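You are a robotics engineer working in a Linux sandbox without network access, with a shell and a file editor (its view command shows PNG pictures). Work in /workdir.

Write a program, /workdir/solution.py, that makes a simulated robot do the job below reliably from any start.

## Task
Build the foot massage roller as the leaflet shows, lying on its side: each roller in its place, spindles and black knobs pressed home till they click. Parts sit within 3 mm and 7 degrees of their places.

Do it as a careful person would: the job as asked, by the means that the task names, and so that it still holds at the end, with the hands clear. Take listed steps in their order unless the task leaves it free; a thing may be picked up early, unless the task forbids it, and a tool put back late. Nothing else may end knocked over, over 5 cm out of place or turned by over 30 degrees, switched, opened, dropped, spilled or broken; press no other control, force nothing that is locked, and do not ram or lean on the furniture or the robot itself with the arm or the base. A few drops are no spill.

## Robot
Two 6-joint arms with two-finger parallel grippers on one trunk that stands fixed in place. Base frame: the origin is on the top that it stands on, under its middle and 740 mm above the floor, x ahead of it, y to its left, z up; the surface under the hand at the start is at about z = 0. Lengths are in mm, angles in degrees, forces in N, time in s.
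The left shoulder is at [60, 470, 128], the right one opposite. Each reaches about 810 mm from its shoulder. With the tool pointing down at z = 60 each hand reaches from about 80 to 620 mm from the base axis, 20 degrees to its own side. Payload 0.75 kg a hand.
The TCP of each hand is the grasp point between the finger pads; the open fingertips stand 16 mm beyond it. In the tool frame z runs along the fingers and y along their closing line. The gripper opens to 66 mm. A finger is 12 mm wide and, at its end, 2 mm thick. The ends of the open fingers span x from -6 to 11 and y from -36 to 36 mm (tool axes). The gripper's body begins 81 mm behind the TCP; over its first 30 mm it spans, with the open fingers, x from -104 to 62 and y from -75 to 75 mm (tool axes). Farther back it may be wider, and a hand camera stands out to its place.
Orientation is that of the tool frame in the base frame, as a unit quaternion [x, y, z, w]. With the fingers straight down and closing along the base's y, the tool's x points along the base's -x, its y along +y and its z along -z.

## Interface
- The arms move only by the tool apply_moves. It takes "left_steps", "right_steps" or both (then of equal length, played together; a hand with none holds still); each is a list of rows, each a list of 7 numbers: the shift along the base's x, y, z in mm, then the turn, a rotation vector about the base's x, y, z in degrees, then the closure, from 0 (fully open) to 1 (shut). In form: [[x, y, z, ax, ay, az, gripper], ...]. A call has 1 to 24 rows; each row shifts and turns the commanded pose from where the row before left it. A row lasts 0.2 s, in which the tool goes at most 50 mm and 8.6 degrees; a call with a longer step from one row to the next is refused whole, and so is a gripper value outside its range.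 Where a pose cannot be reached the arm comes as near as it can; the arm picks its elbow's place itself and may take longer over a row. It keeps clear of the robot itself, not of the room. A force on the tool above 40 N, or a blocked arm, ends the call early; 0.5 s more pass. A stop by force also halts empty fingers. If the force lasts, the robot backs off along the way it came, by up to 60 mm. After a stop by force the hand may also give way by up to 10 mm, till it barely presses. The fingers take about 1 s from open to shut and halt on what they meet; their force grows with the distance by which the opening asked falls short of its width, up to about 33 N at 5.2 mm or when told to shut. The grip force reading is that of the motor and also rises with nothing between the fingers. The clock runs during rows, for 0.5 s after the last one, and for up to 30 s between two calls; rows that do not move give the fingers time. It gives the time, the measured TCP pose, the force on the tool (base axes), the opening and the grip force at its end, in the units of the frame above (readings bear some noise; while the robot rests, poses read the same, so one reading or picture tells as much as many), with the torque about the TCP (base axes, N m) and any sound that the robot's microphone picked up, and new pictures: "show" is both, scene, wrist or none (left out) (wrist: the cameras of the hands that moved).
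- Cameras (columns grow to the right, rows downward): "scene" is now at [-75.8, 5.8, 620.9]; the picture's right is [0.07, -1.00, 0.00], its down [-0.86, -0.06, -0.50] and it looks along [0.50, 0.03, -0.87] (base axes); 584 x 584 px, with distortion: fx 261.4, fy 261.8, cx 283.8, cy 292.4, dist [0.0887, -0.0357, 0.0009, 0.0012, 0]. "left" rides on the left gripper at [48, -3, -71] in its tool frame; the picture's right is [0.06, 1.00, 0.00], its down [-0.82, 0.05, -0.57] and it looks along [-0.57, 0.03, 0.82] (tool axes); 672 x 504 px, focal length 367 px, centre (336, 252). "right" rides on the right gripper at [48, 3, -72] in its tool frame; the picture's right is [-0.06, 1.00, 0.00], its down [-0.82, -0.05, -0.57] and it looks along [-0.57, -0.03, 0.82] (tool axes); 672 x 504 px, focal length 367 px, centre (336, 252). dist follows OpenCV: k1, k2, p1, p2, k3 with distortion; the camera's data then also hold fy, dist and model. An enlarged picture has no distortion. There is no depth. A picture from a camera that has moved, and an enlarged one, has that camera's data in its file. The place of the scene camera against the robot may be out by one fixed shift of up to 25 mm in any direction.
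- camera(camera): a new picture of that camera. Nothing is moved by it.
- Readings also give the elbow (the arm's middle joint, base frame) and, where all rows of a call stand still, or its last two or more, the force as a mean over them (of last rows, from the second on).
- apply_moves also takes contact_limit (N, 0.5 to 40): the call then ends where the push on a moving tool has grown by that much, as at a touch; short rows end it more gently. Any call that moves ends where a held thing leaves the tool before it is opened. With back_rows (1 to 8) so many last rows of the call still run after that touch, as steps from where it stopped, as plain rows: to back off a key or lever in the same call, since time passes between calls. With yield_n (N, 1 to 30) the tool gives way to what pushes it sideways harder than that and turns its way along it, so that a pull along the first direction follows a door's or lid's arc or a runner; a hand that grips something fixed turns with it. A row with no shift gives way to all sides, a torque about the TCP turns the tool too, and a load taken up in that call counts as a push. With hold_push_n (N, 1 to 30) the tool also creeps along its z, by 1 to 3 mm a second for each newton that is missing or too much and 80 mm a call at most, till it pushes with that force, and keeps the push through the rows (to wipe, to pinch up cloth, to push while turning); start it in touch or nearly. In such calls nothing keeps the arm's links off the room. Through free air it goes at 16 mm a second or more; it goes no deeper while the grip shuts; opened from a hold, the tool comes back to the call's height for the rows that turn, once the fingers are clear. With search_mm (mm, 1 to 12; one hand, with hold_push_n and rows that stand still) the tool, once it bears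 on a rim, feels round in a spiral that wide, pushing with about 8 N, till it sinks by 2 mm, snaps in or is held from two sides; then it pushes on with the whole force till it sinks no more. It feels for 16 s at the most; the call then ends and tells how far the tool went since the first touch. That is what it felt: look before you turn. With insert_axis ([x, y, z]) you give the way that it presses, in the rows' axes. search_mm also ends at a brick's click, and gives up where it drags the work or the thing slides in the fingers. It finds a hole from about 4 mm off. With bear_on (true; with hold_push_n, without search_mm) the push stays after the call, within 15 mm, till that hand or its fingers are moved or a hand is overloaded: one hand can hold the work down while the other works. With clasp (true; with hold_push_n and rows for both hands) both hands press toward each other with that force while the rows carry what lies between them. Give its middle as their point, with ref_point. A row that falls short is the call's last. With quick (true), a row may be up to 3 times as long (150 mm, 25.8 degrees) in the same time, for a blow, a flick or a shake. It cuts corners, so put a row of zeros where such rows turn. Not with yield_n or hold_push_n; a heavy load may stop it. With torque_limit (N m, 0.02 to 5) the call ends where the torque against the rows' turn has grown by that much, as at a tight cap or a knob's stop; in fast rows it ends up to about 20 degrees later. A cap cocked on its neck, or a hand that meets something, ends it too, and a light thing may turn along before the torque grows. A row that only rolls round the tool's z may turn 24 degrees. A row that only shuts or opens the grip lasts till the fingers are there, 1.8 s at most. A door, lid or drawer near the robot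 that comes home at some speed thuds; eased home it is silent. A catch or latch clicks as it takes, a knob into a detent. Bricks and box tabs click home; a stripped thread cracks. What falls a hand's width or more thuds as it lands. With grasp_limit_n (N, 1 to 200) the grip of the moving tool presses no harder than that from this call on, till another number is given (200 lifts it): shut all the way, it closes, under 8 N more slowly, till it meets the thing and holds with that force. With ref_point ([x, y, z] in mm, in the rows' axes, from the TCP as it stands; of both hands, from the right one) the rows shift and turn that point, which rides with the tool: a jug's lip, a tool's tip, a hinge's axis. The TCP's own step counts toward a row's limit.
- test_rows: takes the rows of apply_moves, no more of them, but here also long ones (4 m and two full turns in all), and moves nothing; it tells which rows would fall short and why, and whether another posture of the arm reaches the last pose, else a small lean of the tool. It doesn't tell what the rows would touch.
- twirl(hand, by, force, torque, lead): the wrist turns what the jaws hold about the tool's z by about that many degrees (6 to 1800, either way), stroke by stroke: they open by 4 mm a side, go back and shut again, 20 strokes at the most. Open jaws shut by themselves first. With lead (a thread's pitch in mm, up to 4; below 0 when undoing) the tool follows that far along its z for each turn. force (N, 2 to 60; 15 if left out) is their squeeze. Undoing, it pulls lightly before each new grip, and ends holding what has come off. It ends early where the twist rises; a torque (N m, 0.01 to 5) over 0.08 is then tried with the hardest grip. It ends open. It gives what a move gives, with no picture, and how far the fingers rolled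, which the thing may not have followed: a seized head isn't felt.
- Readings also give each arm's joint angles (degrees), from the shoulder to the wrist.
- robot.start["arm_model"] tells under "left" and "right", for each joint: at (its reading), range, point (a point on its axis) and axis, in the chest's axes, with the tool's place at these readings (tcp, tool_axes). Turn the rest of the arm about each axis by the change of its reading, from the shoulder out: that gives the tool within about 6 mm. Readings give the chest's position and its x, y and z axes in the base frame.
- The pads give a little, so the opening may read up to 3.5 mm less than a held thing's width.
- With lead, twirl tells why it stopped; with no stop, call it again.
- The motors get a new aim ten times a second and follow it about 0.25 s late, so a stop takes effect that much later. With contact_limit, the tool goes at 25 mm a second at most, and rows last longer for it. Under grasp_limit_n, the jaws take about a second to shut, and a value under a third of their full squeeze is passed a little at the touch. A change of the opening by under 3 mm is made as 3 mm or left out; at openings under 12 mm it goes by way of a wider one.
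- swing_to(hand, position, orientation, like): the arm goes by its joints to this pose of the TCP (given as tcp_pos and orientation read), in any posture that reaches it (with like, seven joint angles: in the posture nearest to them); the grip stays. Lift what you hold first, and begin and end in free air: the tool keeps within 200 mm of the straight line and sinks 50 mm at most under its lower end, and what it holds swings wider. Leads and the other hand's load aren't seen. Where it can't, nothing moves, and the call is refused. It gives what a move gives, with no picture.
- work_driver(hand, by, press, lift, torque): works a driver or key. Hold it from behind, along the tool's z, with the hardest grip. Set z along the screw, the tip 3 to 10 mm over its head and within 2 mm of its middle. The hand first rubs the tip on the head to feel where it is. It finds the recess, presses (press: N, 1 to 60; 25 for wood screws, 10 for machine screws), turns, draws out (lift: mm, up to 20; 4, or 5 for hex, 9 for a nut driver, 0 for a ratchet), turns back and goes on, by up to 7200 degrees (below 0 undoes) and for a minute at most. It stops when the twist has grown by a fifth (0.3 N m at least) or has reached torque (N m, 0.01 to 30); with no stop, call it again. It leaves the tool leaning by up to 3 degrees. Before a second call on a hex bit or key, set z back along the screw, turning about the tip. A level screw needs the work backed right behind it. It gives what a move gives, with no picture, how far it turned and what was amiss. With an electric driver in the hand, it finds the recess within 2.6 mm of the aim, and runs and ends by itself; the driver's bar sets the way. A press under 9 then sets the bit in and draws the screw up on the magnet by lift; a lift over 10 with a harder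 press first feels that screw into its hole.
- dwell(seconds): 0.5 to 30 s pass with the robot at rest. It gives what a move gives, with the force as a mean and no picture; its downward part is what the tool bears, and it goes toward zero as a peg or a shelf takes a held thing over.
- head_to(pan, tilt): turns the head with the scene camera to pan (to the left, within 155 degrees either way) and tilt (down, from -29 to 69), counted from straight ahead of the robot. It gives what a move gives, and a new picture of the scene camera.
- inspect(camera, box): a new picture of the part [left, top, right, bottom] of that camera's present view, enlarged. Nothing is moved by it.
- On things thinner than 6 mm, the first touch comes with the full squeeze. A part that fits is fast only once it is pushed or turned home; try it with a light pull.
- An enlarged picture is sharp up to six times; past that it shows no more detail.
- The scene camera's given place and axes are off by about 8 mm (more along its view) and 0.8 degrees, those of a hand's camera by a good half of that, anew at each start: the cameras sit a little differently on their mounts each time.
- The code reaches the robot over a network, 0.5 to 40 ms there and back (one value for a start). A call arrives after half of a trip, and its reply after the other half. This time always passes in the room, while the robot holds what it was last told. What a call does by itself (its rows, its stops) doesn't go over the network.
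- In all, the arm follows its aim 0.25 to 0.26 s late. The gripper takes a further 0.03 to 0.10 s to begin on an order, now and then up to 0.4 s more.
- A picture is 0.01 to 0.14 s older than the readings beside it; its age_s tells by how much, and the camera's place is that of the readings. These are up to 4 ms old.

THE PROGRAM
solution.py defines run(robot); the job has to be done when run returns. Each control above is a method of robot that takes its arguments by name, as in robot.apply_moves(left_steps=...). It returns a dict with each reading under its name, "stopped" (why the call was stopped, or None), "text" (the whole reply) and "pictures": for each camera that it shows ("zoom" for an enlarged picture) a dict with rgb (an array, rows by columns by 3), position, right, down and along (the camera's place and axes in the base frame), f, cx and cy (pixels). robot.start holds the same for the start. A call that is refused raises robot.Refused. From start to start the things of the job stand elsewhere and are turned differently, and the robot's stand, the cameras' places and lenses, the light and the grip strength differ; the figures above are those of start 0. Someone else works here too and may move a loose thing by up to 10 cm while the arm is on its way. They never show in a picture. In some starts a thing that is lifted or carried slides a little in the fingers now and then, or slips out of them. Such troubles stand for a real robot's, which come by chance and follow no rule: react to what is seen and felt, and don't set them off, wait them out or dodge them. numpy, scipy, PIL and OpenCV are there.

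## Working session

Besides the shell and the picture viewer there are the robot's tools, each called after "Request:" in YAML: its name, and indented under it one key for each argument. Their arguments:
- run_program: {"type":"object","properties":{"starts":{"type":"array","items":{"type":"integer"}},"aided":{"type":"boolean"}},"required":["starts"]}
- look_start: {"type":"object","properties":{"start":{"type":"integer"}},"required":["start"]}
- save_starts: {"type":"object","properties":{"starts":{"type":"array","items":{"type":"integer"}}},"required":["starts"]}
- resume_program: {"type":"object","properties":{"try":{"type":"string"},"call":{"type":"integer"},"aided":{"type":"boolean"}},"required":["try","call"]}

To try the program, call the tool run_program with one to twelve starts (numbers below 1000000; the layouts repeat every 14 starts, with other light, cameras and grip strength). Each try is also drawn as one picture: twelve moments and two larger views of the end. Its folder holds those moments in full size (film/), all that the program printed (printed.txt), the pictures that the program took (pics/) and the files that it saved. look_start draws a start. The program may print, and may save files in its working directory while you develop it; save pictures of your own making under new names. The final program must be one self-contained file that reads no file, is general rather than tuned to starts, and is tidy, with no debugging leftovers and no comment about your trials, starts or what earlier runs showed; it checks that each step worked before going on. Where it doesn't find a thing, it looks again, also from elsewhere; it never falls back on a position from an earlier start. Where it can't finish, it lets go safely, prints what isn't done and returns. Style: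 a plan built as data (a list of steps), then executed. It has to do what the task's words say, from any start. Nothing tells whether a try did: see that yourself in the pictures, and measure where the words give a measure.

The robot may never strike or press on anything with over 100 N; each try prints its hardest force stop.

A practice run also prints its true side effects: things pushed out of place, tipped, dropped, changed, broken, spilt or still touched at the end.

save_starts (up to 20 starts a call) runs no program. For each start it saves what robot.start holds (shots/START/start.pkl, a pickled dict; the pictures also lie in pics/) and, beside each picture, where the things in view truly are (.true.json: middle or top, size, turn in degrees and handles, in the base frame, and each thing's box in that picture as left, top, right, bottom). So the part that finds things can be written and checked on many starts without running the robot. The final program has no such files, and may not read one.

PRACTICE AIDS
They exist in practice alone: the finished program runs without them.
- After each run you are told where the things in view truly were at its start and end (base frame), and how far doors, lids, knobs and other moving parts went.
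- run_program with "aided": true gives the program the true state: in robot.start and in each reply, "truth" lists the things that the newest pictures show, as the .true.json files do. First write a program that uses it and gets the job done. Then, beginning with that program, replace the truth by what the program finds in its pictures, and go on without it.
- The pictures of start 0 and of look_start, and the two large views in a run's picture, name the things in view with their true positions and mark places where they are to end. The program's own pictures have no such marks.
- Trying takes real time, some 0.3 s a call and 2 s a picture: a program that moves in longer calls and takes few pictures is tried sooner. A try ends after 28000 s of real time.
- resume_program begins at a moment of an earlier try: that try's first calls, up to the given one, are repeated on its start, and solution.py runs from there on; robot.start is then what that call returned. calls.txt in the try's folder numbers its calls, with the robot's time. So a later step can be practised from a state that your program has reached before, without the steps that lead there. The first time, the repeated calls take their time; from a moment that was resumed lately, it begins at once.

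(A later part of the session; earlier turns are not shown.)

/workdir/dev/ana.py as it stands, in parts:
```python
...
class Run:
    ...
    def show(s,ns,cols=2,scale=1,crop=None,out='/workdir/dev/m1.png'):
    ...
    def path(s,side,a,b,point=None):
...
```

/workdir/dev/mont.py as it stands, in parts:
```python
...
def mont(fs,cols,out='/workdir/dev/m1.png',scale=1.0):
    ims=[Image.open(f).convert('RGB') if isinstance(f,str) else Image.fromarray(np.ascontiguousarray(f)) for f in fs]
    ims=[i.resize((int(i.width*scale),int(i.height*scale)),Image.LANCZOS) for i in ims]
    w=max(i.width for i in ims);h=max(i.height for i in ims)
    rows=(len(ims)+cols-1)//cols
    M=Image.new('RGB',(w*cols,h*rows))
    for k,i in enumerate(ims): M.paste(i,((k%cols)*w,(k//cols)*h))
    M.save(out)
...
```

Request:
run_program:
  starts: [28,29,30,32,34,37]

```text
start 28: the program ran to its end; ended at 633 s after 346 calls; force stops 0; side effects: none; picture: runs/036_start28/film.png
truly, at the start (base frame, mm): dark cheek middle [242.0, 9.0, 8.0], turned -96.0 degrees; pale cheek middle [130.0, 3.0, 7.0], turned -86.0 degrees; ball roller middle [153.0, 160.0, 18.0], turned -69.0 degrees; ribbed roller middle [81.0, 200.0, 18.0], turned -96.0 degrees; ball roller middle [183.0, 381.0, 18.0], turned -92.0 degrees; ribbed roller middle [235.0, -130.0, 18.0], turned -108.0 degrees; studded roller middle [55.0, 262.0, 18.0], turned -114.0 degrees; ribbed roller middle [248.0, 189.0, 18.0], turned -68.0 degrees; spool roller middle [99.0, -160.0, 27.0], turned -112.0 degrees; spool roller middle [127.0, -300.0, 27.0], turned -117.0 degrees; studded roller middle [-15.0, -129.0, 18.0], turned -88.0 degrees; ball roller middle [251.0, -198.0, 18.0], turned -98.0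 degrees; studded roller middle [183.0, -234.0, 18.0], turned -85.0 degrees; wooden spindle middle [349.0, 325.0, 78.0], turned -94.0 degrees; end knob middle [352.0, -104.0, 10.0], turned -111.0 degrees; wooden spindle middle [346.0, 281.0, 78.0], turned -94.0 degrees
truly, at the end (base frame, mm): dark cheek middle [242.0, 10.0, 8.0], turned -96.0 degrees; pale cheek middle [313.0, -370.0, 7.0], turned 144.0 degrees; ball roller middle [153.0, 160.0, 18.0], turned -69.0 degrees; ribbed roller middle [81.0, 200.0, 18.0], turned -96.0 degrees; ball roller middle [183.0, 381.0, 18.0], turned -92.0 degrees; ribbed roller middle [235.0, -130.0, 18.0], turned -108.0 degrees; studded roller middle [55.0, 262.0, 18.0], turned -114.0 degrees; ribbed roller middle [248.0, 189.0, 18.0], turned -68.0 degrees; spool roller middle [99.0, -160.0, 27.0], turned -112.0 degrees; spool roller middle [127.0, -300.0, 27.0], turned -117.0 degrees; studded roller middle [-15.0, -129.0, 18.0], turned -88.0 degrees; ball roller middle [251.0, -198.0, 18.0], turned -98.0 degrees; studded roller middle [183.0, -234.0, 18.0], turned -85.0 degrees; wooden spindle middle [248.0, -15.0, 76.0], turned -90.0 degrees; end knob middle [352.0, -104.0, 10.0], turned -111.0 degrees; wooden spindle middle [400.0, 246.0, 5.0], turned -179.0 degrees
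spindle 4: the spindle cannot be seated as it is held
spindle 4: no way is found to move the part
spindle 4: no way is found to move the part
spindle 4: no way is found to move the part
spindle 4: no way is found to move the part
halted

start 29: the program ran to its end; ended at 404 s after 241 calls; force stops 0; side effects: none; picture: runs/036_start29/film.png
truly, at the start (base frame, mm): dark cheek middle [234.0, -5.0, 8.0], turned -96.0 degrees; pale cheek middle [97.0, 17.0, 7.0], turned -93.0 degrees; ball roller middle [110.0, 186.0, 18.0], turned -108.0 degrees; ribbed roller middle [207.0, 135.0, 18.0], turned -69.0 degrees; ball roller middle [122.0, 342.0, 18.0], turned -106.0 degrees; ribbed roller middle [232.0, -159.0, 18.0], turned -125.0 degrees; studded roller middle [133.0, 274.0, 18.0], turned -88.0 degrees; ribbed roller middle [209.0, 206.0, 18.0], turned -101.0 degrees; spool roller middle [96.0, -164.0, 27.0], turned -81.0 degrees; spool roller middle [17.0, -277.0, 27.0], turned -117.0 degrees; studded roller middle [10.0, -111.0, 18.0], turned -114.0 degrees; ball roller middle [190.0, -235.0, 18.0], turned -101.0 degrees; studded roller middle [181.0, -322.0, 18.0], turned -88.0 degrees; wooden spindle middle [299.0, 300.0, 78.0], turned -80.0 degrees; end knob middle [368.0, -61.0, 10.0], turned -115.0 degrees; wooden spindle middle [306.0, 257.0, 78.0], turned -80.0 degrees
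truly, at the end (base frame, mm): dark cheek middle [234.0, -7.0, 8.0], turned -96.0 degrees; pale cheek middle [244.0, 381.0, 7.0], turned -120.0 degrees; ball roller middle [110.0, 186.0, 18.0], turned -108.0 degrees; ribbed roller middle [207.0, 135.0, 18.0], turned -69.0 degrees; ball roller middle [122.0, 342.0, 18.0], turned -106.0 degrees; ribbed roller middle [232.0, -159.0, 18.0], turned -125.0 degrees; studded roller middle [133.0, 274.0, 18.0], turned -88.0 degrees; ribbed roller middle [209.0, 206.0, 18.0], turned -101.0 degrees; spool roller middle [96.0, -164.0, 27.0], turned -81.0 degrees; spool roller middle [17.0, -277.0, 27.0], turned -117.0 degrees; studded roller middle [10.0, -111.0, 18.0], turned -114.0 degrees; ball roller middle [190.0, -235.0, 18.0], turned -101.0 degrees; studded roller middle [181.0, -322.0, 18.0], turned -88.0 degrees; wooden spindle middle [299.0, 300.0, 78.0], turned -80.0 degrees; end knob middle [368.0, -61.0, 10.0], turned -115.0 degrees; wooden spindle middle [306.0, 257.0, 78.0], turned -80.0 degrees
pressing home spindle 1: no click was heard
pressing home spindle 1: no click was heard
pressing home spindle 1: no click was heard
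pressing home spindle 1: no click was heard
pressing home spindle 1: no click was heard
halted

start 30: the program ran to its end; ended at 705 s after 443 calls; force stops 0; side effects: none; picture: runs/036_start30/film.png
truly, at the start (base frame, mm): dark cheek middle [198.0, 13.0, 8.0], turned -83.0 degrees; pale cheek middle [107.0, 42.0, 7.0], turned -86.0 degrees; ball roller middle [279.0, 299.0, 18.0], turned -83.0 degrees; ribbed roller middle [113.0, 208.0, 18.0], turned -92.0 degrees; ball roller middle [22.0, 303.0, 18.0], turned -117.0 degrees; ribbed roller middle [221.0, -154.0, 18.0], turned -80.0 degrees; studded roller middle [170.0, 279.0, 18.0], turned -100.0 degrees; ribbed roller middle [212.0, 157.0, 18.0], turned -67.0 degrees; spool roller middle [156.0, -137.0, 27.0], turned -83.0 degrees; spool roller middle [130.0, -323.0, 27.0], turned -114.0 degrees; studded roller middle [73.0, -242.0, 18.0], turned -89.0 degrees; ball roller middle [239.0, -224.0, 18.0], turned -72.0 degrees; studded roller middle [227.0, -342.0, 18.0], turned -82.0 degrees; end knob middle [339.0, -48.0, 10.0], turned -86.0 degrees; end knob middle [341.0, -181.0, 10.0], turned -96.0 degrees; wooden spindle middle [358.0, 260.0, 78.0], turned -92.0 degrees
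truly, at the end (base frame, mm): dark cheek middle [198.0, 12.0, 8.0], turned -83.0 degrees; pale cheek middle [350.0, -330.0, 7.0], turned -62.0 degrees; ball roller middle [279.0, 299.0, 18.0], turned -83.0 degrees; ribbed roller middle [113.0, 208.0, 18.0], turned -92.0 degrees; ball roller middle [22.0, 303.0, 18.0], turned -117.0 degrees; ribbed roller middle [221.0, -154.0, 18.0], turned -80.0 degrees; studded roller middle [170.0, 279.0, 18.0], turned -100.0 degrees; ribbed roller middle [212.0, 157.0, 18.0], turned -67.0 degrees; spool roller middle [156.0, -137.0, 27.0], turned -83.0 degrees; spool roller middle [130.0, -323.0, 27.0], turned -114.0 degrees; studded roller middle [73.0, -242.0, 18.0], turned -89.0 degrees; ball roller middle [239.0, -224.0, 18.0], turned -72.0 degrees; studded roller middle [227.0, -342.0, 18.0], turned -82.0 degrees; wooden spindle middle [203.0, 38.0, 76.0], turned -40.0 degrees; end knob middle [339.0, -48.0, 10.0], turned -86.0 degrees; wooden spindle middle [210.0, -11.0, 76.0], turned -116.0 degrees
spindle 4: no way is found to move the part
spindle 4: no way is found to move the part
spindle 4: no way is found to move the part
spindle 4: no way is found to move the part
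spindle 4: no way is found to move the part
halted

start 32: the program did not end by itself; ended at 137 s after 70 calls; force stops 0; side effects: none; picture: runs/036_start32/film.png
truly, at the start (base frame, mm): dark cheek middle [124.0, 24.0, 8.0], turned 92.0 degrees; pale cheek middle [292.0, -45.0, 7.0], turned 90.0 degrees; ball roller middle [170.0, -227.0, 18.0], turned 66.0 degrees; ribbed roller middle [191.0, -50.0, 18.0], turned 82.0 degrees; ball roller middle [170.0, -301.0, 18.0], turned 121.0 degrees; ribbed roller middle [200.0, 80.0, 18.0], turned 68.0 degrees; studded roller middle [256.0, -254.0, 18.0], turned 87.0 degrees; ribbed roller middle [148.0, -126.0, 18.0], turned 96.0 degrees; spool roller middle [276.0, 178.0, 27.0], turned 116.0 degrees; spool roller middle [198.0, 361.0, 27.0], turned 75.0 degrees; studded roller middle [340.0, 234.0, 18.0], turned 92.0 degrees; ball roller middle [172.0, 183.0, 18.0], turned 84.0 degrees; studded roller middle [100.0, 326.0, 18.0], turned 87.0 degrees; wooden spindle middle [76.0, -274.0, 78.0], turned 104.0 degrees; end knob middle [19.0, 177.0, 10.0], turned 86.0 degrees; wooden spindle middle [65.0, -231.0, 78.0], turned 104.0 degrees
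truly, at the end (base frame, mm): dark cheek middle [124.0, 24.0, 8.0], turned 92.0 degrees; pale cheek middle [292.0, -45.0, 7.0], turned 90.0 degrees; ball roller middle [170.0, -227.0, 18.0], turned 66.0 degrees; ribbed roller middle [191.0, -50.0, 18.0], turned 82.0 degrees; ball roller middle [170.0, -301.0, 18.0], turned 121.0 degrees; ribbed roller middle [200.0, 80.0, 18.0], turned 68.0 degrees; studded roller middle [256.0, -254.0, 18.0], turned 87.0 degrees; ribbed roller middle [148.0, -126.0, 18.0], turned 96.0 degrees; spool roller middle [276.0, 178.0, 27.0], turned 116.0 degrees; spool roller middle [198.0, 361.0, 27.0], turned 75.0 degrees; studded roller middle [340.0, 234.0, 18.0], turned 92.0 degrees; ball roller middle [172.0, 183.0, 18.0], turned 84.0 degrees; studded roller middle [100.0, 326.0, 18.0], turned 87.0 degrees; wooden spindle middle [76.0, -274.0, 78.0], turned 104.0 degrees; end knob middle [19.0, 177.0, 10.0], turned 86.0 degrees; wooden spindle middle [65.0, -231.0, 78.0], turned 104.0 degrees

start 34: the program ran to its end; ended at 1680 s after 1277 calls; force stops 0; side effects: none; picture: runs/036_start34/film.png
truly, at the start (base frame, mm): dark cheek middle [268.0, 44.0, 8.0], turned -94.0 degrees; pale cheek middle [161.0, 43.0, 7.0], turned -102.0 degrees; ball roller middle [218.0, 285.0, 18.0], turned -105.0 degrees; ribbed roller middle [66.0, 182.0, 18.0], turned -115.0 degrees; ball roller middle [23.0, 298.0, 18.0], turned -107.0 degrees; ribbed roller middle [235.0, -139.0, 18.0], turned -108.0 degrees; studded roller middle [138.0, 263.0, 18.0], turned -63.0 degrees; ribbed roller middle [180.0, 200.0, 18.0], turned -97.0 degrees; spool roller middle [8.0, -95.0, 27.0], turned -64.0 degrees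; spool roller middle [156.0, -309.0, 27.0], turned -106.0 degrees; studded roller middle [126.0, -106.0, 18.0], turned -61.0 degrees; ball roller middle [205.0, -202.0, 18.0], turned -92.0 degrees; studded roller middle [105.0, -231.0, 18.0], turned -53.0 degrees; wooden spindle middle [322.0, 372.0, 78.0], turned -103.0 degrees; end knob middle [311.0, -87.0, 10.0], turned -96.0 degrees; wooden spindle middle [312.0, 329.0, 78.0], turned -103.0 degrees
truly, at the end (base frame, mm): dark cheek middle [201.0, -1.0, 8.0], turned -105.0 degrees; pale cheek middle [153.0, 43.0, 7.0], turned -95.0 degrees; ball roller middle [218.0, 285.0, 18.0], turned -105.0 degrees; ribbed roller middle [66.0, 182.0, 18.0], turned -115.0 degrees; ball roller middle [23.0, 298.0, 18.0], turned -107.0 degrees; ribbed roller middle [235.0, -139.0, 18.0], turned -108.0 degrees; studded roller middle [138.0, 263.0, 18.0], turned -63.0 degrees; ribbed roller middle [180.0, 200.0, 18.0], turned -97.0 degrees; spool roller middle [8.0, -95.0, 27.0], turned -64.0 degrees; spool roller middle [156.0, -309.0, 27.0], turned -106.0 degrees; studded roller middle [126.0, -106.0, 18.0], turned -61.0 degrees; ball roller middle [205.0, -202.0, 18.0], turned -92.0 degrees; studded roller middle [105.0, -231.0, 18.0], turned -53.0 degrees; wooden spindle middle [395.0, 292.0, 26.0], turned -121.0 degrees; end knob middle [311.0, -87.0, 10.0], turned -96.0 degrees; wooden spindle middle [289.0, 249.0, 78.0], turned -82.0 degrees
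pressing home spindle 2: the dark cheek is not where it was
spindle 2: the spindle does not go into its place
spindle 2: the dark cheek is not where it was
spindle 2: the dark cheek is not where it was
spindle 2: the dark cheek is not where it was
spindle 2: the dark cheek is not where it was
halted

start 37: the program ran to its end; ended at 2099 s after 1365 calls; force stops 0; side effects: none; picture: runs/036_start37/film.png
truly, at the start (base frame, mm): dark cheek middle [228.0, 16.0, 8.0], turned -85.0 degrees; pale cheek middle [102.0, -19.0, 7.0], turned -93.0 degrees; ball roller middle [225.0, 256.0, 18.0], turned -118.0 degrees; ribbed roller middle [131.0, 204.0, 18.0], turned -86.0 degrees; ball roller middle [35.0, 324.0, 18.0], turned -81.0 degrees; ribbed roller middle [250.0, -160.0, 18.0], turned -98.0 degrees; studded roller middle [23.0, 197.0, 18.0], turned -105.0 degrees; ribbed roller middle [99.0, 125.0, 18.0], turned -125.0 degrees; spool roller middle [72.0, -163.0, 27.0], turned -76.0 degrees; spool roller middle [52.0, -271.0, 27.0], turned -124.0 degrees; studded roller middle [135.0, -194.0, 18.0], turned -114.0 degrees; ball roller middle [249.0, -231.0, 18.0], turned -86.0 degrees; studded roller middle [148.0, -336.0, 18.0], turned -114.0 degrees; wooden spindle middle [329.0, 299.0, 78.0], turned -94.0 degrees; end knob middle [333.0, -34.0, 10.0], turned -80.0 degrees; wooden spindle middle [326.0, 255.0, 78.0], turned -94.0 degrees
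truly, at the end (base frame, mm): dark cheek middle [224.0, 21.0, 8.0], turned -84.0 degrees; pale cheek middle [223.0, 21.0, 131.0], turned -84.0 degrees; ball roller middle [220.0, 96.0, 34.0], turned -159.0 degrees; ribbed roller middle [230.0, 46.0, 34.0], turned -2.0 degrees; ribbed roller middle [230.0, 46.0, 106.0], turned -130.0 degrees; studded roller middle [235.0, -54.0, 106.0], turned -38.0 degrees; ribbed roller middle [220.0, 95.0, 70.0], turned -80.0 degrees; spool roller middle [236.0, -3.0, 97.0], turned -147.0 degrees; spool roller middle [236.0, -4.0, 43.0], turned 162.0 degrees; studded roller middle [235.0, -53.0, 34.0], turned -139.0 degrees; ball roller middle [235.0, -54.0, 70.0], turned -45.0 degrees; studded roller middle [230.0, 46.0, 70.0], turned 168.0 degrees; end knob middle [235.0, -54.0, 148.0], turned 92.0 degrees; end knob middle [235.0, -3.0, 148.0], turned 13.0 degrees; end knob middle [220.0, 95.0, 148.0], turned 17.0 degrees; wooden spindle middle [235.0, -3.0, 76.0], turned -50.0 degrees
spindle 4: the left arm finds no way there
the ball roller of layer 3 on spindle 1: the fingers do not get round the ball roller
the ball roller of layer 3 on spindle 1: the fingers do not get round the ball roller
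the ball roller of layer 3 on spindle 1: the fingers do not get round the ball roller
The foot massage roller is built.
```

```bash
cd /workdir/runs; cat 036_start32/printed.txt | tail -5; tail -8 036_start32/trace.txt | cut -c1-200; tail -3 036_start32/calls.txt | cut -c1-200; echo; grep -v "settled\|dip \|wiggle" 036_start29/trace.txt | cut -c1-170 | head -50
```

```text
   4     3   survey 22 missing {} lying [] cheek [121.4   6.3   0. ] pieces 0
   4     3 STEP finding the parts (cpu 2)
68 129.1 s camera
69 135.2 s apply_moves
70 137.3 s apply_moves

   5     6   survey 22 missing {} lying [] cheek [230.5   2.1   0. ] pieces 0
   5     6 STEP finding the parts (cpu 2)
  70   133   survey 22 missing {} lying [] cheek [233.6  -5.3  -0. ] pieces 0
  70   133 STEP laying out the parts (cpu 19)
  70   133   move pale cheek [97.1 16.8  7. ] left tilt48 J[ -74.5   12.8  134.6 -118.6   21.9  140.9] -> None [241.1 379.7   0. ]
  75   143     spot pale cheek e0.89 c0.78 s0.91 d[-1.6 -0.3 -1. ][-0.2 -0.1 -0.1]
  78   147     spot pale cheek e0.87 c0.84 s0.92 d[ 0.  -0.   0.3][-0.1 -0.1  0.1]
  86   159    took gap 41.8
  91   170     measure_load pale cheek e0.86 c0.64 s0.83 d[-3.2 -4.4  0.4][ 0.1 -0.2 -0.7]
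  93   174    lowered miss[-1.   0.3 -0.1 -0.2  0.5 -0.3] F-0.5 J[ 14.6  12.  135.9 -35.2  70.9 157. ]
 100   187   survey 22 missing {} lying [] cheek [233.6  -5.3  -0. ] pieces 0
 100   187 STEP laying out the parts (cpu 73)
 102   187   survey 22 missing {} lying [] cheek [233.6  -5.3  -0. ] pieces 0
 102   187 STEP spindle 1 (cpu 77)
 102   187   move spindle [317.2 170.6  78. ] left tilt0 J[-49.4  10.1  98.   -0.5  70.2  31.7] -> dark cheek [241.7  69.2   5.5]
 106   214     spot spindle e0.86 c0.82 s1.00 d[-1.3  0.2  0.2][ 0.   0.1 -0. ]
 108   217     spot spindle e0.90 c0.81 s1.00 d[ 0.5 -0.2 -0. ][-0.1 -0.1 -0. ]
 116   228    took gap 8.6
 119   232     measure_load spindle e0.91 c0.70 s0.51 d[-0.1  1.8 -0.5][0.7 0.2 0. ]
 119   232     measure_host dark cheek e0.86 c0.94 s0.66 d[-0.7  0.2 -0.2][-0.   0.  -0.1]
 141   257    enter True miss[ 0.5  0.6  4.9 -0.8 -1.5  0.8] F2.8
 142   257     measure_load spindle e0.85 c0.81 s0.49 d[0.  0.5 0. ][ 0.8 -0.2 -0. ]
 143   259    lowered miss[-0.8  1.  -0.8 -1.  -1.1 -0. ] F6.1 J[-65.   19.4  84.7  -1.8  74.6  32.1]
 151   269     review spindle e0.18 c0.35 s1.00 d[ 0.4 -1.4  0.1][0. 0. 0.]
 151   269   survey 21 missing {} lying [] cheek [234.   -6.7  -0.2] pieces 1
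 151   269 STEP pressing home spindle 1 (cpu 82)
 155   279     measure_host dark cheek e0.52 c0.78 s0.83 d[-1.   0.7  0.3][-0.1  0.7 -0.6]
 159   284    bear_down left [243.3  67.8 150.6] J[-65.1  18.1  77.3  -1.1  84.3  15.2] F3.7
 163   289   SETBACK no click was heard
 169   296     review spindle e0.21 c0.37 s1.00 d[ 0.7 -1.8  0.3][0. 0. 0.]
 169   296   survey 21 missing {} lying [] cheek [234.1  -6.7  -0.3] pieces 1
 169   296 STEP pressing home spindle 1 (cpu 84)
 173   306     measure_host dark cheek e0.49 c0.52 s0.80 d[-1.   0.5  0.1][-0.   0.1  0.1]
 176   309    bear_down left [241.5  67.5 149. ] J[-65.4  17.9  78.   -0.9  83.6  15.2] F1.2
 180   314   SETBACK no click was heard
 186   321     review spindle e0.21 c0.41 s1.00 d[ 0.5 -2.9 -0. ][0. 0. 0.]
 186   321   survey 21 missing {} lying [] cheek [234.1  -6.8  -0.4] pieces 1
 186   321 STEP pressing home spindle 1 (cpu 86)
 190   331     measure_host dark cheek e0.47 c0.57 s0.83 d[-1.1  1.   0.3][-0.1  0.3 -0.4]
 194   336    bear_down left [241.9  67.3 148.8] J[-65.1  18.2  77.6  -1.5  84.1  15.4] F4.0
 198   340   SETBACK no click was heard
 204   348     review spindle e0.19 c0.36 s1.00 d[ 0.9 -2.4  0.3][-0.  0.  0.]
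 204   348   survey 21 missing {} lying [] cheek [234.1  -6.6  -0.4] pieces 1
 204   348 STEP pressing home spindle 1 (cpu 88)
 208   357     measure_host dark cheek e0.49 c0.75 s0.88 d[-0.8  0.6  0.2][-0.3  0.5 -0.8]
 213   363    bear_down left [243.6  67.8 150.4] J[-65.   18.1  77.3  -1.2  84.3  15.5] F3.6
 217   368   SETBACK no click was heard
 223   375     review spindle e0.21 c0.36 s1.00 d[ 0.3 -2.9 -0.2][0.1 0.  0. ]
 223   375   survey 21 missing {} lying [] cheek [234.2  -6.7  -0.7] pieces 1
 223   375 STEP pressing home spindle 1 (cpu 89)
```

```bash
cd /workdir/runs; for s in 28 30; do echo == $s; grep -v "settled\|dip \|wiggle" 036_start$s/trace.txt | sed -n '/STEP spindle 4/,$p' | cut -c1-170 | head -24; done
```

```text
== 28
 256   470 STEP spindle 4 (cpu 92)
 256   470   move spindle [349.8 280.8  78.1] left tilt20 J[-26.1  -6.1 121.2 -14.9  54.8  60.4] -> dark cheek [243.6 -68.1   5.4]
 260   478     spot spindle e0.87 c0.59 s1.00 d[-0.9  0.5 -0.1][-0.1  0.2 -0. ]
 262   481     spot spindle e0.93 c0.68 s1.00 d[ 0.3 -0.2 -0.3][ 0.2 -0.  -0. ]
 265   486    took gap 8.5
 270   495     measure_load spindle e0.95 c0.80 s0.65 d[-0.1 -1.2  1. ][-1.   0.2  0. ]
 270   495     measure_host dark cheek e0.86 c0.95 s0.47 d[-0.1  1.1 -0. ][-0.   0.  -0.1]
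 278   505    enter True miss[ 0.5 -0.3  7.4 -0.7 -0.7  2.1] F-0.3
 279   505     measure_load spindle e0.63 c0.62 s0.64 d[0.3 0.5 0.1][-0.1 -0.2  0. ]
 279   505     measure_load spindle e0.53 c0.74 s0.95 d[-0.5 -0.7 -0.3][ 0.  -0.1  0.2]
 286   521     measure_load spindle e0.35 c0.53 s0.90 d[-0.3 -1.6  0.4][-2.  -0.1 -0. ]
 286   521     measure_load spindle e0.49 c0.65 s0.87 d[ 1.6  3.  -1. ][-0.4  0.2  0.2]
 286   521     measure_host dark cheek e0.69 c0.57 s0.74 d[-0.3  2.5  0. ][-0.  -0.  -0.4]
 286   521   SETBACK the spindle cannot be seated as it is held
 292   534   survey 18 missing {} lying [] cheek [250.5   9.   -0.1] pieces 3
 292   534   SETBACK the spindle cannot be seated as it is held
 294   534   survey 18 missing {} lying [] cheek [250.5   9.   -0.1] pieces 3
 296   541     measure_load spindle e0.50 c0.57 s0.86 d[-0.8  5.7 -0.1][ 4.9  2.7 -0.3]
 296   541     measure_load spindle e0.38 c0.64 s0.88 d[-0.3  1.2  0.5][1.7 0.1 0.1]
 296   541   SETBACK the spindle is not to be made out in the fingers
 296   541   SET_DOWN
 298   545    ! thud None
 303   551     review spindle e0.07 c0.00 s1.00 d[-0.1 -2.   0.2][-0.  0.  0.]
 303   551   survey 18 missing {'spindle': 1} lying [] cheek [250.5   9.1  -0.1] pieces 3
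== 30
 277   518 STEP spindle 4 (cpu 93)
 277   518   move spindle [354.  262.3  78. ] left tilt10 J[-31.    0.1 112.4  -9.6  60.7  53.4] -> dark cheek [208.2 -59.6   5.5]
 280   524     spot spindle e0.89 c0.62 s1.00 d[-0.2 -2.3 -0.4][-1.3 -0.1  0. ]
 282   527     spot spindle e0.95 c0.64 s1.00 d[ 0.3 -0.4 -0.1][-0.3 -0.1  0. ]
 285   532    took gap 8.5
 289   540     measure_load spindle e0.85 c0.69 s0.55 d[-0.   1.2 -0.2][-0.1  0.4  0. ]
 289   540     measure_host dark cheek e0.66 c0.78 s0.27 d[-0.2  1.8 -0.5][ 0.5  0.  -0. ]
 338   594    enter False miss[-0.1  0.8 -0.3 -0.1 -0.5  3.4] F-4.8
 343   599     measure_load spindle e0.85 c0.72 s0.56 d[0.1 0.6 0.3][ 0.4  0.  -0. ]
 343   599     measure_host dark cheek e0.67 c0.72 s0.19 d[ 0.1  2.  -0.3][0.1 0.  0. ]
 399   660    enter False miss[-0.6 -0.   2.1 -0.5 -0.6 -0.5] F-4.6
 403   664     measure_load spindle e0.86 c0.71 s0.57 d[0.5 1.4 0.1][ 1.8 -0.8 -0. ]
 403   664     measure_host dark cheek e0.69 c0.71 s0.19 d[ 0.2  1.8 -0.2][0. 0. 0.]
 414   676    enter True miss[-0.1  0.7  3.6 -0.2 -0.   5.2] F1.7
 415   676     measure_load spindle e0.87 c0.71 s0.58 d[-0.  -0.  -0.2][ 0.3 -0.1  0. ]
 418   680    lowered miss[ 0.3  3.3 -6.6  1.  -0.3  0.3] F12.0 J[-71.6  32.8  62.4  -8.2  72.1  32.2]
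 427   693     review spindle e0.04 c0.00 s1.00 d[0. 0. 0.][ 0. -0. -0.]
 427   693   REVIEW changed 3
 428   693     review spindle e0.04 c0.00 s1.00 d[ 0.   0.1 -0. ][ 0. -0. -0.]
 428   693   survey 19 missing {} lying ['spindle'] cheek [198.9  14.5  -0.1] pieces 3
 428   693 STEP spindle 4 (cpu 97)
 428   693   SETBACK no way is found to move the part
 431   693     review spindle e0.04 c0.00 s1.00 d[ 0.1  0.5 -0. ][ 0. -0. -0.]
 431   693   survey 19 missing {} lying ['spindle'] cheek [198.9  14.5  -0. ] pieces 3
```

```bash
cd /workdir/runs; ls -la 036_start32; cat 036_start32/calls.txt | awk '{printf "%s:%s ", $1, substr($4,1,3)}'; echo; cat 036_start32/printed.txt; grep -v "settled\|dip \|wiggle" 036_start34/trace.txt | cut -c1-150 | sed -n '5,75p'
```

```text
total 1204
drwxr-xr-x  4 agent agent    4096 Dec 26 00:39 .
drwxr-xr-x 71 agent agent    4096 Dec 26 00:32 ..
-rw-r--r--  1 agent agent    1430 Jan  1  1970 calls.txt
drwxr-xr-x  2 agent agent    4096 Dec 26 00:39 film
-rw-r--r--  1 agent agent 1105436 Jan  1  1970 film.png
drwxr-xr-x  2 agent agent    4096 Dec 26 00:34 pics
-rw-r--r--  1 agent agent       0 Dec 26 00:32 printed.txt
-rw-r--r--  1 agent agent  100077 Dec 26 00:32 solution.py
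-rw-r--r--  1 agent agent     120 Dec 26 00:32 trace.txt
1:hea 2:app 3:ins 4:ins 5:ins 6:ins 7:app 8:app 9:app 10:cam 11:app 12:app 13:app 14:cam 15:app 16:app 17:app 18:cam 19:app 20:app 21:cam 22:app 23:app 24:cam 25:app 26:app 27:cam 28:app 29:cam 30:app 31:app 32:cam 33:app 34:app 35:cam 36:app 37:app 38:app 39:cam 40:app 41:app 42:app 43:app 44:app 45:cam 46:app 47:app 48:app 49:cam 50:app 51:app 52:app 53:cam 54:app 55:app 56:cam 57:app 58:app 59:cam 60:app 61:cam 62:app 63:cam 64:app 65:cam 66:app 67:app 68:cam 69:app 70:app 
  91   181   survey 22 missing {} lying [] cheek [273.1  43.3  -0. ] pieces 0
  91   181 STEP spindle 1 (cpu 59)
  91   181   move spindle [294.5 242.8  78. ] left tilt0 J[-43.4  -2.  113.8  -2.6  68.6  34.5] -> dark cheek [277.8 118.2   5.5]
  95   209     spot spindle e0.80 c0.68 s1.00 d[-0.1  0.4  0.2][-0.   0.2  0. ]
  98   213     spot spindle e0.86 c0.79 s1.00 d[ 0.1 -0.3 -0.3][-0.1 -0.  -0. ]
 101   218    took gap 8.6
 105   224     measure_load spindle e0.96 c0.84 s0.46 d[0.1 1.2 0.8][ 0.2 -0.2  0. ]
 105   224     measure_host dark cheek e0.86 c0.94 s0.67 d[-0.1  0.2 -0.1][-0.   0.  -0.2]
 112   232    enter True miss[-0.  -1.1  4.6 -1.2 -0.7  0.3] F1.4
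 113   232     measure_load spindle e0.94 c0.86 s0.45 d[-0.1 -0.2  0.6][-0.6  0.2  0. ]
 114   234    lowered miss[ 1.  -0.7 -0.8 -0.5 -0.9  0.3] F3.1 J[-57.4  14.5  92.1  -2.9  74.9  31.9]
 123   245     review spindle e0.95 c0.92 s1.00 d[0.4 0.3 0.1][0.1 0.  0. ]
 123   245   survey 21 missing {} lying [] cheek [272.9  44.4  -0. ] pieces 1
 123   245 STEP pressing home spindle 1 (cpu 63)
 127   255     measure_host dark cheek e0.88 c0.84 s0.76 d[-0.2  0.1  0. ][-0.   0.1 -0.1]
 131   260    bear_down left [278.5 118.8 149.7] J[-57.1  12.3  85.6  -3.   83.6  17.9] F1.7
 135   264    ! snap None
 141   273   survey 21 missing {} lying [] cheek [272.9  44.6  -0. ] pieces 1
 141   273 STEP spindle 2 (cpu 64)
 141   273   move spindle [303.7 286.1  78. ] left tilt0 J[-36.4  -5.9 118.2  -2.5  68.1  41.7] -> dark cheek [279.3  69.3   5.5]
 145   281     spot spindle e0.79 c0.52 s1.00 d[ 0.7 -1.  -0.2][-1.1 -0.5 -0. ]
 148   285     spot spindle e0.90 c0.66 s1.00 d[-0.1 -0.4 -0.1][-0.3  0.1 -0. ]
 152   292    took gap 8.6
 156   298     measure_load spindle e0.93 c0.87 s0.46 d[-0.   1.8  0.2][ 1.3 -0.  -0. ]
 156   298     measure_host dark cheek e0.95 c0.89 s0.24 d[-0.2 -0.1 -0.3][-0.  0. -0.]
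 160   303    enter True miss[ 0.3 -0.8  4.1 -0.9 -0.7  1. ] F3.2
 161   303     measure_load spindle e0.93 c0.81 s0.49 d[0.  0.3 0.2][ 0.5 -0.  -0. ]
 163   305    lowered miss[-0.4  0.2 -0.8 -1.4 -0.8 -0.1] F2.0 J[-60.2  22.3  80.   -3.6  78.1  28.5]
 172   317     review spindle e0.16 c0.35 s1.00 d[-0.6  2.2 -0.1][ 0. -0. -0.]
 172   317   survey 20 missing {} lying [] cheek [272.8  45.   -0. ] pieces 2
 172   317 STEP pressing home spindle 2 (cpu 68)
 176   326     measure_host dark cheek e0.33 c0.51 s0.77 d[ 0.   6.8 -0.2][-0.2 -0.4  0.3]
 176   326   SETBACK the dark cheek is not where it was
 181   332     review spindle e0.16 c0.32 s1.00 d[-0.3  2.1  0.1][ 0.  0. -0.]
 181   332   REVIEW changed 1
 182   332     review spindle e0.15 c0.36 s1.00 d[-0.3  2.9  0.2][ 0.  0. -0.]
 182   332   survey 21 missing {} lying ['spindle'] cheek [272.8  45.   -0. ] pieces 1
 182   332 STEP spindle 2 (cpu 69)
 182   332   move spindle [313.1 329.2  78.1] left tilt0 J[-28.5  -8.9 121.4  -2.5  67.8  49.8] -> dark cheek [279.2  69.7   5.5]
 185   341     spot spindle e0.81 c0.57 s1.00 d[0.2 0.3 0.1][-0.1  0.2 -0. ]
 187   343     spot spindle e0.86 c0.64 s1.00 d[-0.2 -0.2 -0.1][-0.2 -0.  -0. ]
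 192   350    took gap 8.6
 196   357     measure_load spindle e0.94 c0.85 s0.46 d[-0.1  0.1 -0.4][0.2 0.1 0. ]
 196   357     measure_host dark cheek e0.68 c0.73 s0.24 d[-0.9 -0.1 -0.3][-0.  -0.   0.1]
 230   394    enter False miss[ 0.2  0.9 -1.4 -0.1 -0.7  0. ] F-2.8
 234   400     measure_load spindle e0.92 c0.82 s0.47 d[ 0.2 -0.3 -0.4][0.1 0.1 0. ]
 234   400     measure_host dark cheek e0.44 c0.76 s0.53 d[-3.2 -0.8 -0.1][ 0. -0.  1.]
 272   441    enter False miss[ 0.4 -0.8 -1.  -0.8 -0.5  0.4] F-2.9
 276   445     measure_load spindle e0.93 c0.88 s0.46 d[ 0.1 -0.1 -0.1][ 0. -0.  0.]
 276   445     measure_host dark cheek e0.43 c0.77 s0.52 d[-3.3  0.7  0. ][-0.  -0.   0.7]
 310   482    enter False miss[-0.5  0.6 -2.1 -0.2 -0.5 -0.2] F-0.5
 313   484     measure_load spindle e0.91 c0.86 s0.47 d[-0.2  0.3  0.3][ 0.3  0.2 -0. ]
 313   484     measure_host dark cheek e0.44 c0.78 s0.51 d[-4.   2.5 -0.4][-0. -0.  1.]
 344   518    enter False miss[ 0.7 -0.9 -1.3 -0.9 -1.1 -1. ] F-2.8
 348   522     measure_load spindle e0.90 c0.81 s0.47 d[-0.5  0.9  0.4][ 1.6  0.8 -0. ]
 348   522     measure_host dark cheek e0.37 c0.77 s0.46 d[-4.8 -0.5 -0.1][-0.  -0.   1.1]
 384   562    enter False miss[-0.6 -0.5 -3.9 -0.4 -0.6  0.3] F-1.8
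 385   563   SETBACK the spindle does not go into its place
 390   569   survey 20 missing {} lying ['spindle'] cheek [268.7  61.3   0.1] pieces 1
 394   580     measure_load spindle e0.70 c0.73 s0.43 d[ 4.4 -6.   1. ][-5.3 -3.8 -0. ]
 394   580     measure_host dark cheek e0.78 c0.80 s0.56 d[ 0.   0.8 -0. ][-0.1 -0.1 -0.1]
 397   585     measure_load spindle e0.89 c0.70 s0.49 d[ 3.1  7.1 -0.2][ 6.5 -2.8  0. ]
 397   585     measure_host dark cheek e0.34 c0.58 s0.27 d[-0.8  3.2  0.1][ 0.   0.  -0.4]
 399   589     measure_load spindle e0.92 c0.85 s0.51 d[ 0.1 -0.2 -0.2][-0. -0. -0.]
 399   589     measure_host dark cheek e0.35 c0.77 s0.46 d[-0.9  0.5  0.1][ 0.  -0.   0.2]
 431   624    enter False miss[-1.7  1.7 -3.3 -0.4 -0.2 -1.9] F-1.6
 434   627     measure_load spindle e0.91 c0.90 s0.49 d[ 0.  -0.1  0.3][-0.2 -0.3 -0. ]
 434   627     measure_host dark cheek e0.32 c0.68 s0.55 d[-0.3  0.9  0. ][0.  0.  0.2]
 467   663    enter False miss[-1.  -0.4 -3.9 -0.4 -0.2  1.2] F0.3
 470   666     measure_load spindle e0.93 c0.92 s0.50 d[-0.2  0.3  0.2][0.6 0.4 0. ]
 470   666     measure_host dark cheek e0.32 c0.67 s0.55 d[-0.6  0.   0.1][-0.   0.   0.3]
```

```bash
cd /workdir/dev; cat > t20.py <<'EOF'
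from ana import *
R=Run('036_start29');R.show([119,142,151,155],scale=1)
R.path('left',136,143)
R.path('left',156,163,np.zeros(3))
EOF
python3 t20.py
```

```text
136 apply [241.3  69.3  17.1] dq 0 F [-0.7, 1.6, -0.1] cmd [ 1.3 -1.3  0.1 -0.4 -0.4 -0. ] 
137 apply [241.2  69.3  17.1] dq [-0.01  0.01 -0.01  0.01  0.02 -0.25] F [0.9, 1.5, 0.1] cmd [-0.3  0.3  0.   0.1  0.1  0.3] 
138 apply [241.1  69.6  17.1] dq [ 0.   -0.01  0.01 -0.01  0.04  0.  ] F [-3.4, 6.0, -1.2] cmd [ 0.2 -0.4  0.  -0.1 -0.1  0. ] 
139 apply [241.1  69.6  17.1] dq [ 0.    0.02 -0.04  0.    0.03  0.  ] F [-3.1, 6.2, -0.6] cmd [ 0.1 -0.2  0.  -0.1 -0.   0. ] 
140 apply [241.1  69.6  17. ] dq [ 0.    0.04 -0.05 -0.    0.04  0.  ] F [-2.9, 6.0, -0.5] cmd [ 0.  -0.1  0.  -0.  -0.  -0. ] 
141 apply [240.6  68.8  10.8] dq [-0.    0.77  0.04 -0.15 -0.42  0.02] F [-1.2, 1.3, 2.8] cmd [-0.1  0.1 -9.1  1.1  0.5  0. ] 
142 camer [240.6  68.8  10.8] dq [0. 0. 0. 0. 0. 0.] F [-1.2, 1.3, 2.8] cmd [0 0 0 0 0 0] 
143 apply [241.6  66.8   6. ] dq [ 0.04  0.03  0.88 -0.03 -1.5  -0.74] F [2.6, -7.3, 6.1] cmd [-0.4 -0.3 -3.8 -0.8 -0.2  0.8] 
156 apply [245.2  68.  159.5] dq 0 F [5.5, -13.7, 1.3] cmd [ -0.7  14.4 -18.2   0.4   0.1  -0.7] 
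157 apply [241.8  68.9 153.2] dq [ 0.04  0.7   0.19 -0.8   0.49  0.01] F [-2.3, 3.1, 0.4] cmd [ -2.7  -1.4 -15.8   2.1   1.7   0.1] 
158 apply [243.6  68.8 153. ] dq [ 0.    0.01  0.03  0.43 -0.26  0.02] F [-0.6, -1.4, 1.7] cmd [ 1.9 -1.1  2.6 -0.7 -0.7 -0. ] 
159 apply [243.3  67.8 150.6] dq [-0.02  0.27  0.05 -0.13 -0.22 -0.03] F [-0.4, -0.4, 3.7] cmd [-0.1 -0.  -6.4  0.9  0.4  0. ] 
160 apply [243.3  68.5 147.3] dq [ 0.02  0.45 -0.02  0.04  0.22  0.01] F [-1.1, 1.4, 2.0] cmd [-0.3  0.6 -4.   0.5  0.2 -0. ] 
161 apply [242.9  69.  142.2] dq [-0.01  0.48  0.29 -0.03 -0.11  0.  ] F [-1.7, 3.6, -0.1] cmd [-0.3  0.6 -4.   0.5  0.2 -0. ] 
162 apply [242.6  70.1 137.4] dq [0.02 0.49 0.21 0.01 0.08 0.1 ] F [-2.3, 4.1, 1.1] cmd [-0.3  0.7 -3.9  0.5  0.2 -0. ] 
163 apply [243.5  69.9 138.1] dq [ 0.    0.   -0.15  0.18  0.02 -0.07] F [-2.0, 1.4, -5.0] cmd [ 0.8 -1.9 11.9 -1.5 -0.7  0. ] 
```

View /workdir/dev/m1.png

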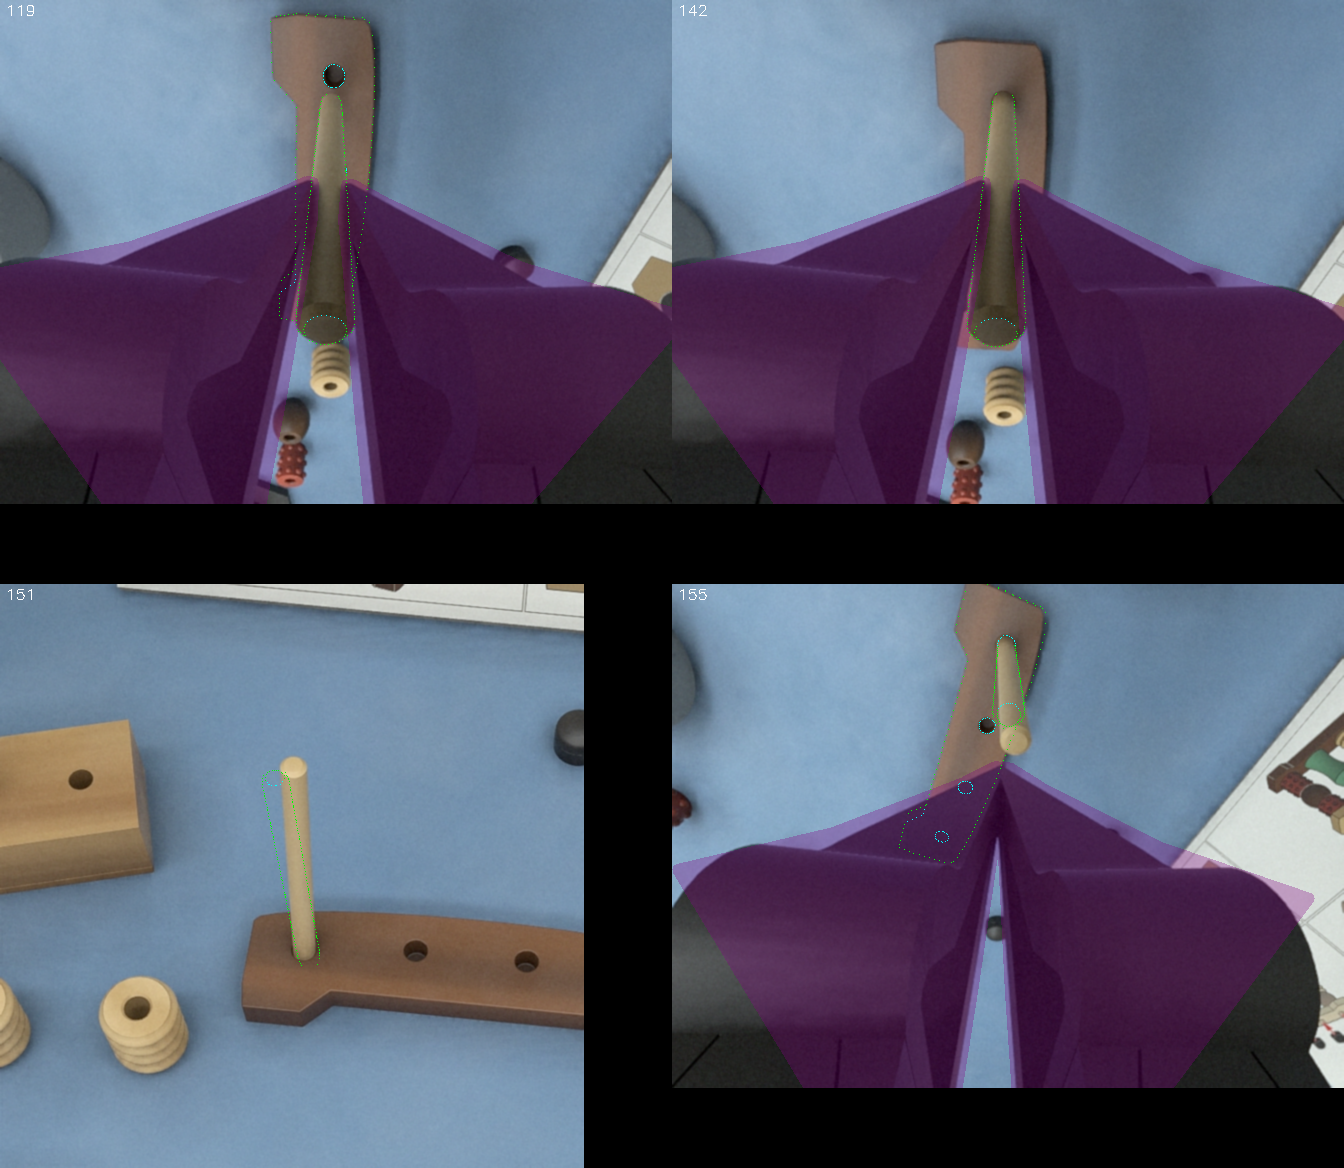

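```bash
cd /workdir/dev; cat > t20.py <<'EOF'
from ana import *
R=Run('036_start28');R.show([270,279],out='m2.png')
R=Run('036_start30');R.show([289,415],out='m3.png')
mont(['m2.png','m3.png'],1)
EOF
python3 t20.py; grep -h "review" ../runs/036_start{28,30,37}/trace.txt | cut -c1-80
```

```text
 137   291     review spindle e0.18 c0.74 s1.00 d[ 0.7 -3.1  0.1][0.3 0.1 0. ]
 188   367     review spindle e0.95 c0.90 s1.00 d[ 0.1  0.1 -0.1][ 0. -0.  0.]
 238   442     review spindle e0.95 c0.90 s1.00 d[0.4 0.1 0.1][ 0.1  0.  -0. ]
 303   551     review spindle e0.07 c0.00 s1.00 d[-0.1 -2.   0.2][-0.  0.  0.]
 337   625     review spindle e0.06 c0.00 s1.00 d[ 0.7 -0.6  0.6][ 0.1  0.  -0. 
 340   625     review spindle e0.08 c-0.00 s1.00 d[-0.1 -2.1  0.3][-0.  0.  0.]
 343   625     review spindle e0.09 c0.00 s1.00 d[-0.2 -0.2 -0.1][-0. -0.  0.]
 346   625     review spindle e0.06 c0.00 s1.00 d[ 0.8 -0.6  0.6][ 0.1  0.  -0. 
 165   340     review spindle e0.95 c0.95 s1.00 d[0.4 0.2 0. ][-0.1 -0.   0. ]
 213   418     review spindle e0.95 c0.95 s1.00 d[0.1 0.1 0. ][0. 0. 0.]
 258   489     review spindle e0.93 c0.96 s1.00 d[0.2 0.1 0. ][ 0.1  0.  -0. ]
 427   693     review spindle e0.04 c0.00 s1.00 d[0. 0. 0.][ 0. -0. -0.]
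 428   693     review spindle e0.04 c0.00 s1.00 d[ 0.   0.1 -0. ][ 0. -0. -0.]
 431   693     review spindle e0.04 c0.00 s1.00 d[ 0.1  0.5 -0. ][ 0. -0. -0.]
 434   693     review spindle e0.04 c0.00 s1.00 d[ 0.   0.2 -0. ][ 0. -0. -0.]
 437   693     review spindle e0.04 c0.00 s1.00 d[ 0.   0.2 -0. ][ 0. -0. -0.]
 440   693     review spindle e0.04 c0.00 s1.00 d[ 0.   0.1 -0. ][ 0. -0. -0.]
 443   693     review spindle e0.04 c0.00 s1.00 d[ 0.   0.1 -0. ][ 0. -0. -0.]
 145   342     review spindle e0.94 c0.91 s1.00 d[0.3 0.1 0.1][-0.  0.  0.]
 195   416     review spindle e0.95 c0.91 s1.00 d[ 0.2 -0.  -0.1][0.1 0.  0. ]
 242   487     review spindle e0.93 c0.91 s1.00 d[0.3 0.3 0.1][ 0.  0. -0.]
 528   845     review spindle e0.04 c0.00 s1.00 d[-0.  -0.1  0. ][-0.  0.  0.]
 564   896     review spindle e0.94 c0.87 s1.00 d[ 0.3  0.4 -0.1][ 0. -0. -0.]
 611   969     review ball roller e0.68 c0.87 s1.00 d[-0.4  0.6 -0.2][ 0.  0. -0
 648  1026     review ribbed roller e0.63 c0.91 s1.00 d[-0.4 -0.2 -0.2][-0.  0. 
 683  1082     review spool roller e0.92 c0.74 s1.00 d[ 0.4 -0.3 -0.3][ 0.  -0.2
 716  1138     review studded roller e0.74 c0.81 s1.00 d[-0.2  0.6 -0.3][-0. -0.
 748  1191     review ribbed roller e0.64 c0.91 s1.00 d[ 0.1 -0.1 -0.1][-0.  0. 
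 787  1255     review studded roller e0.77 c0.72 s1.00 d[ 0.4 -0.6 -0.1][-0.  -0
 822  1311     review spool roller e0.76 c0.89 s1.00 d[0.2 0.4 0. ][-0. -0.  0.]
 855  1363     review ball roller e0.73 c0.84 s1.00 d[-0.5 -0.2 -0.6][ 0.  0. -0
 897  1418     review ball roller e0.74 c0.85 s1.00 d[-0.3 -0.2 -0.6][ 0.  0. -0
 953  1481     review ball roller e0.74 c0.85 s1.00 d[-0.4 -0.1 -0.6][ 0.  0. -0
 995  1535     review ball roller e0.74 c0.85 s1.00 d[-0.4 -0.1 -0.6][ 0.  0. -0
1031  1594     review ball roller e0.72 c0.88 s1.00 d[-0.3 -0.2 -1. ][0. 0. 0.]
1063  1644     review ribbed roller e0.68 c0.94 s1.00 d[-0.1 -0.7 -0.1][ 0.   0.
1094  1695     review studded roller e0.76 c0.71 s1.00 d[-0.3 -0.5 -0.5][ 0.  -0
1132  1752     review pale cheek e0.83 c0.93 s1.00 d[-0.   0.7 -0.8][-0.  0. -0.
1174  1815     review knob e0.86 c0.41 s1.00 d[ 0.6 -0.3  0.4][ 0. -0.  0.]
1227  1894     review knob e0.86 c0.34 s1.00 d[ 0.6 -0.2  0.3][ 0. -0.  0.]
1284  1977     review knob e0.86 c0.34 s1.00 d[ 0.5 -0.3  0.3][ 0. -0. -0.]
1345  2069     review knob e0.90 c0.40 s1.00 d[ 0.7 -0.3  0.6][-0. -0. -0.]
```

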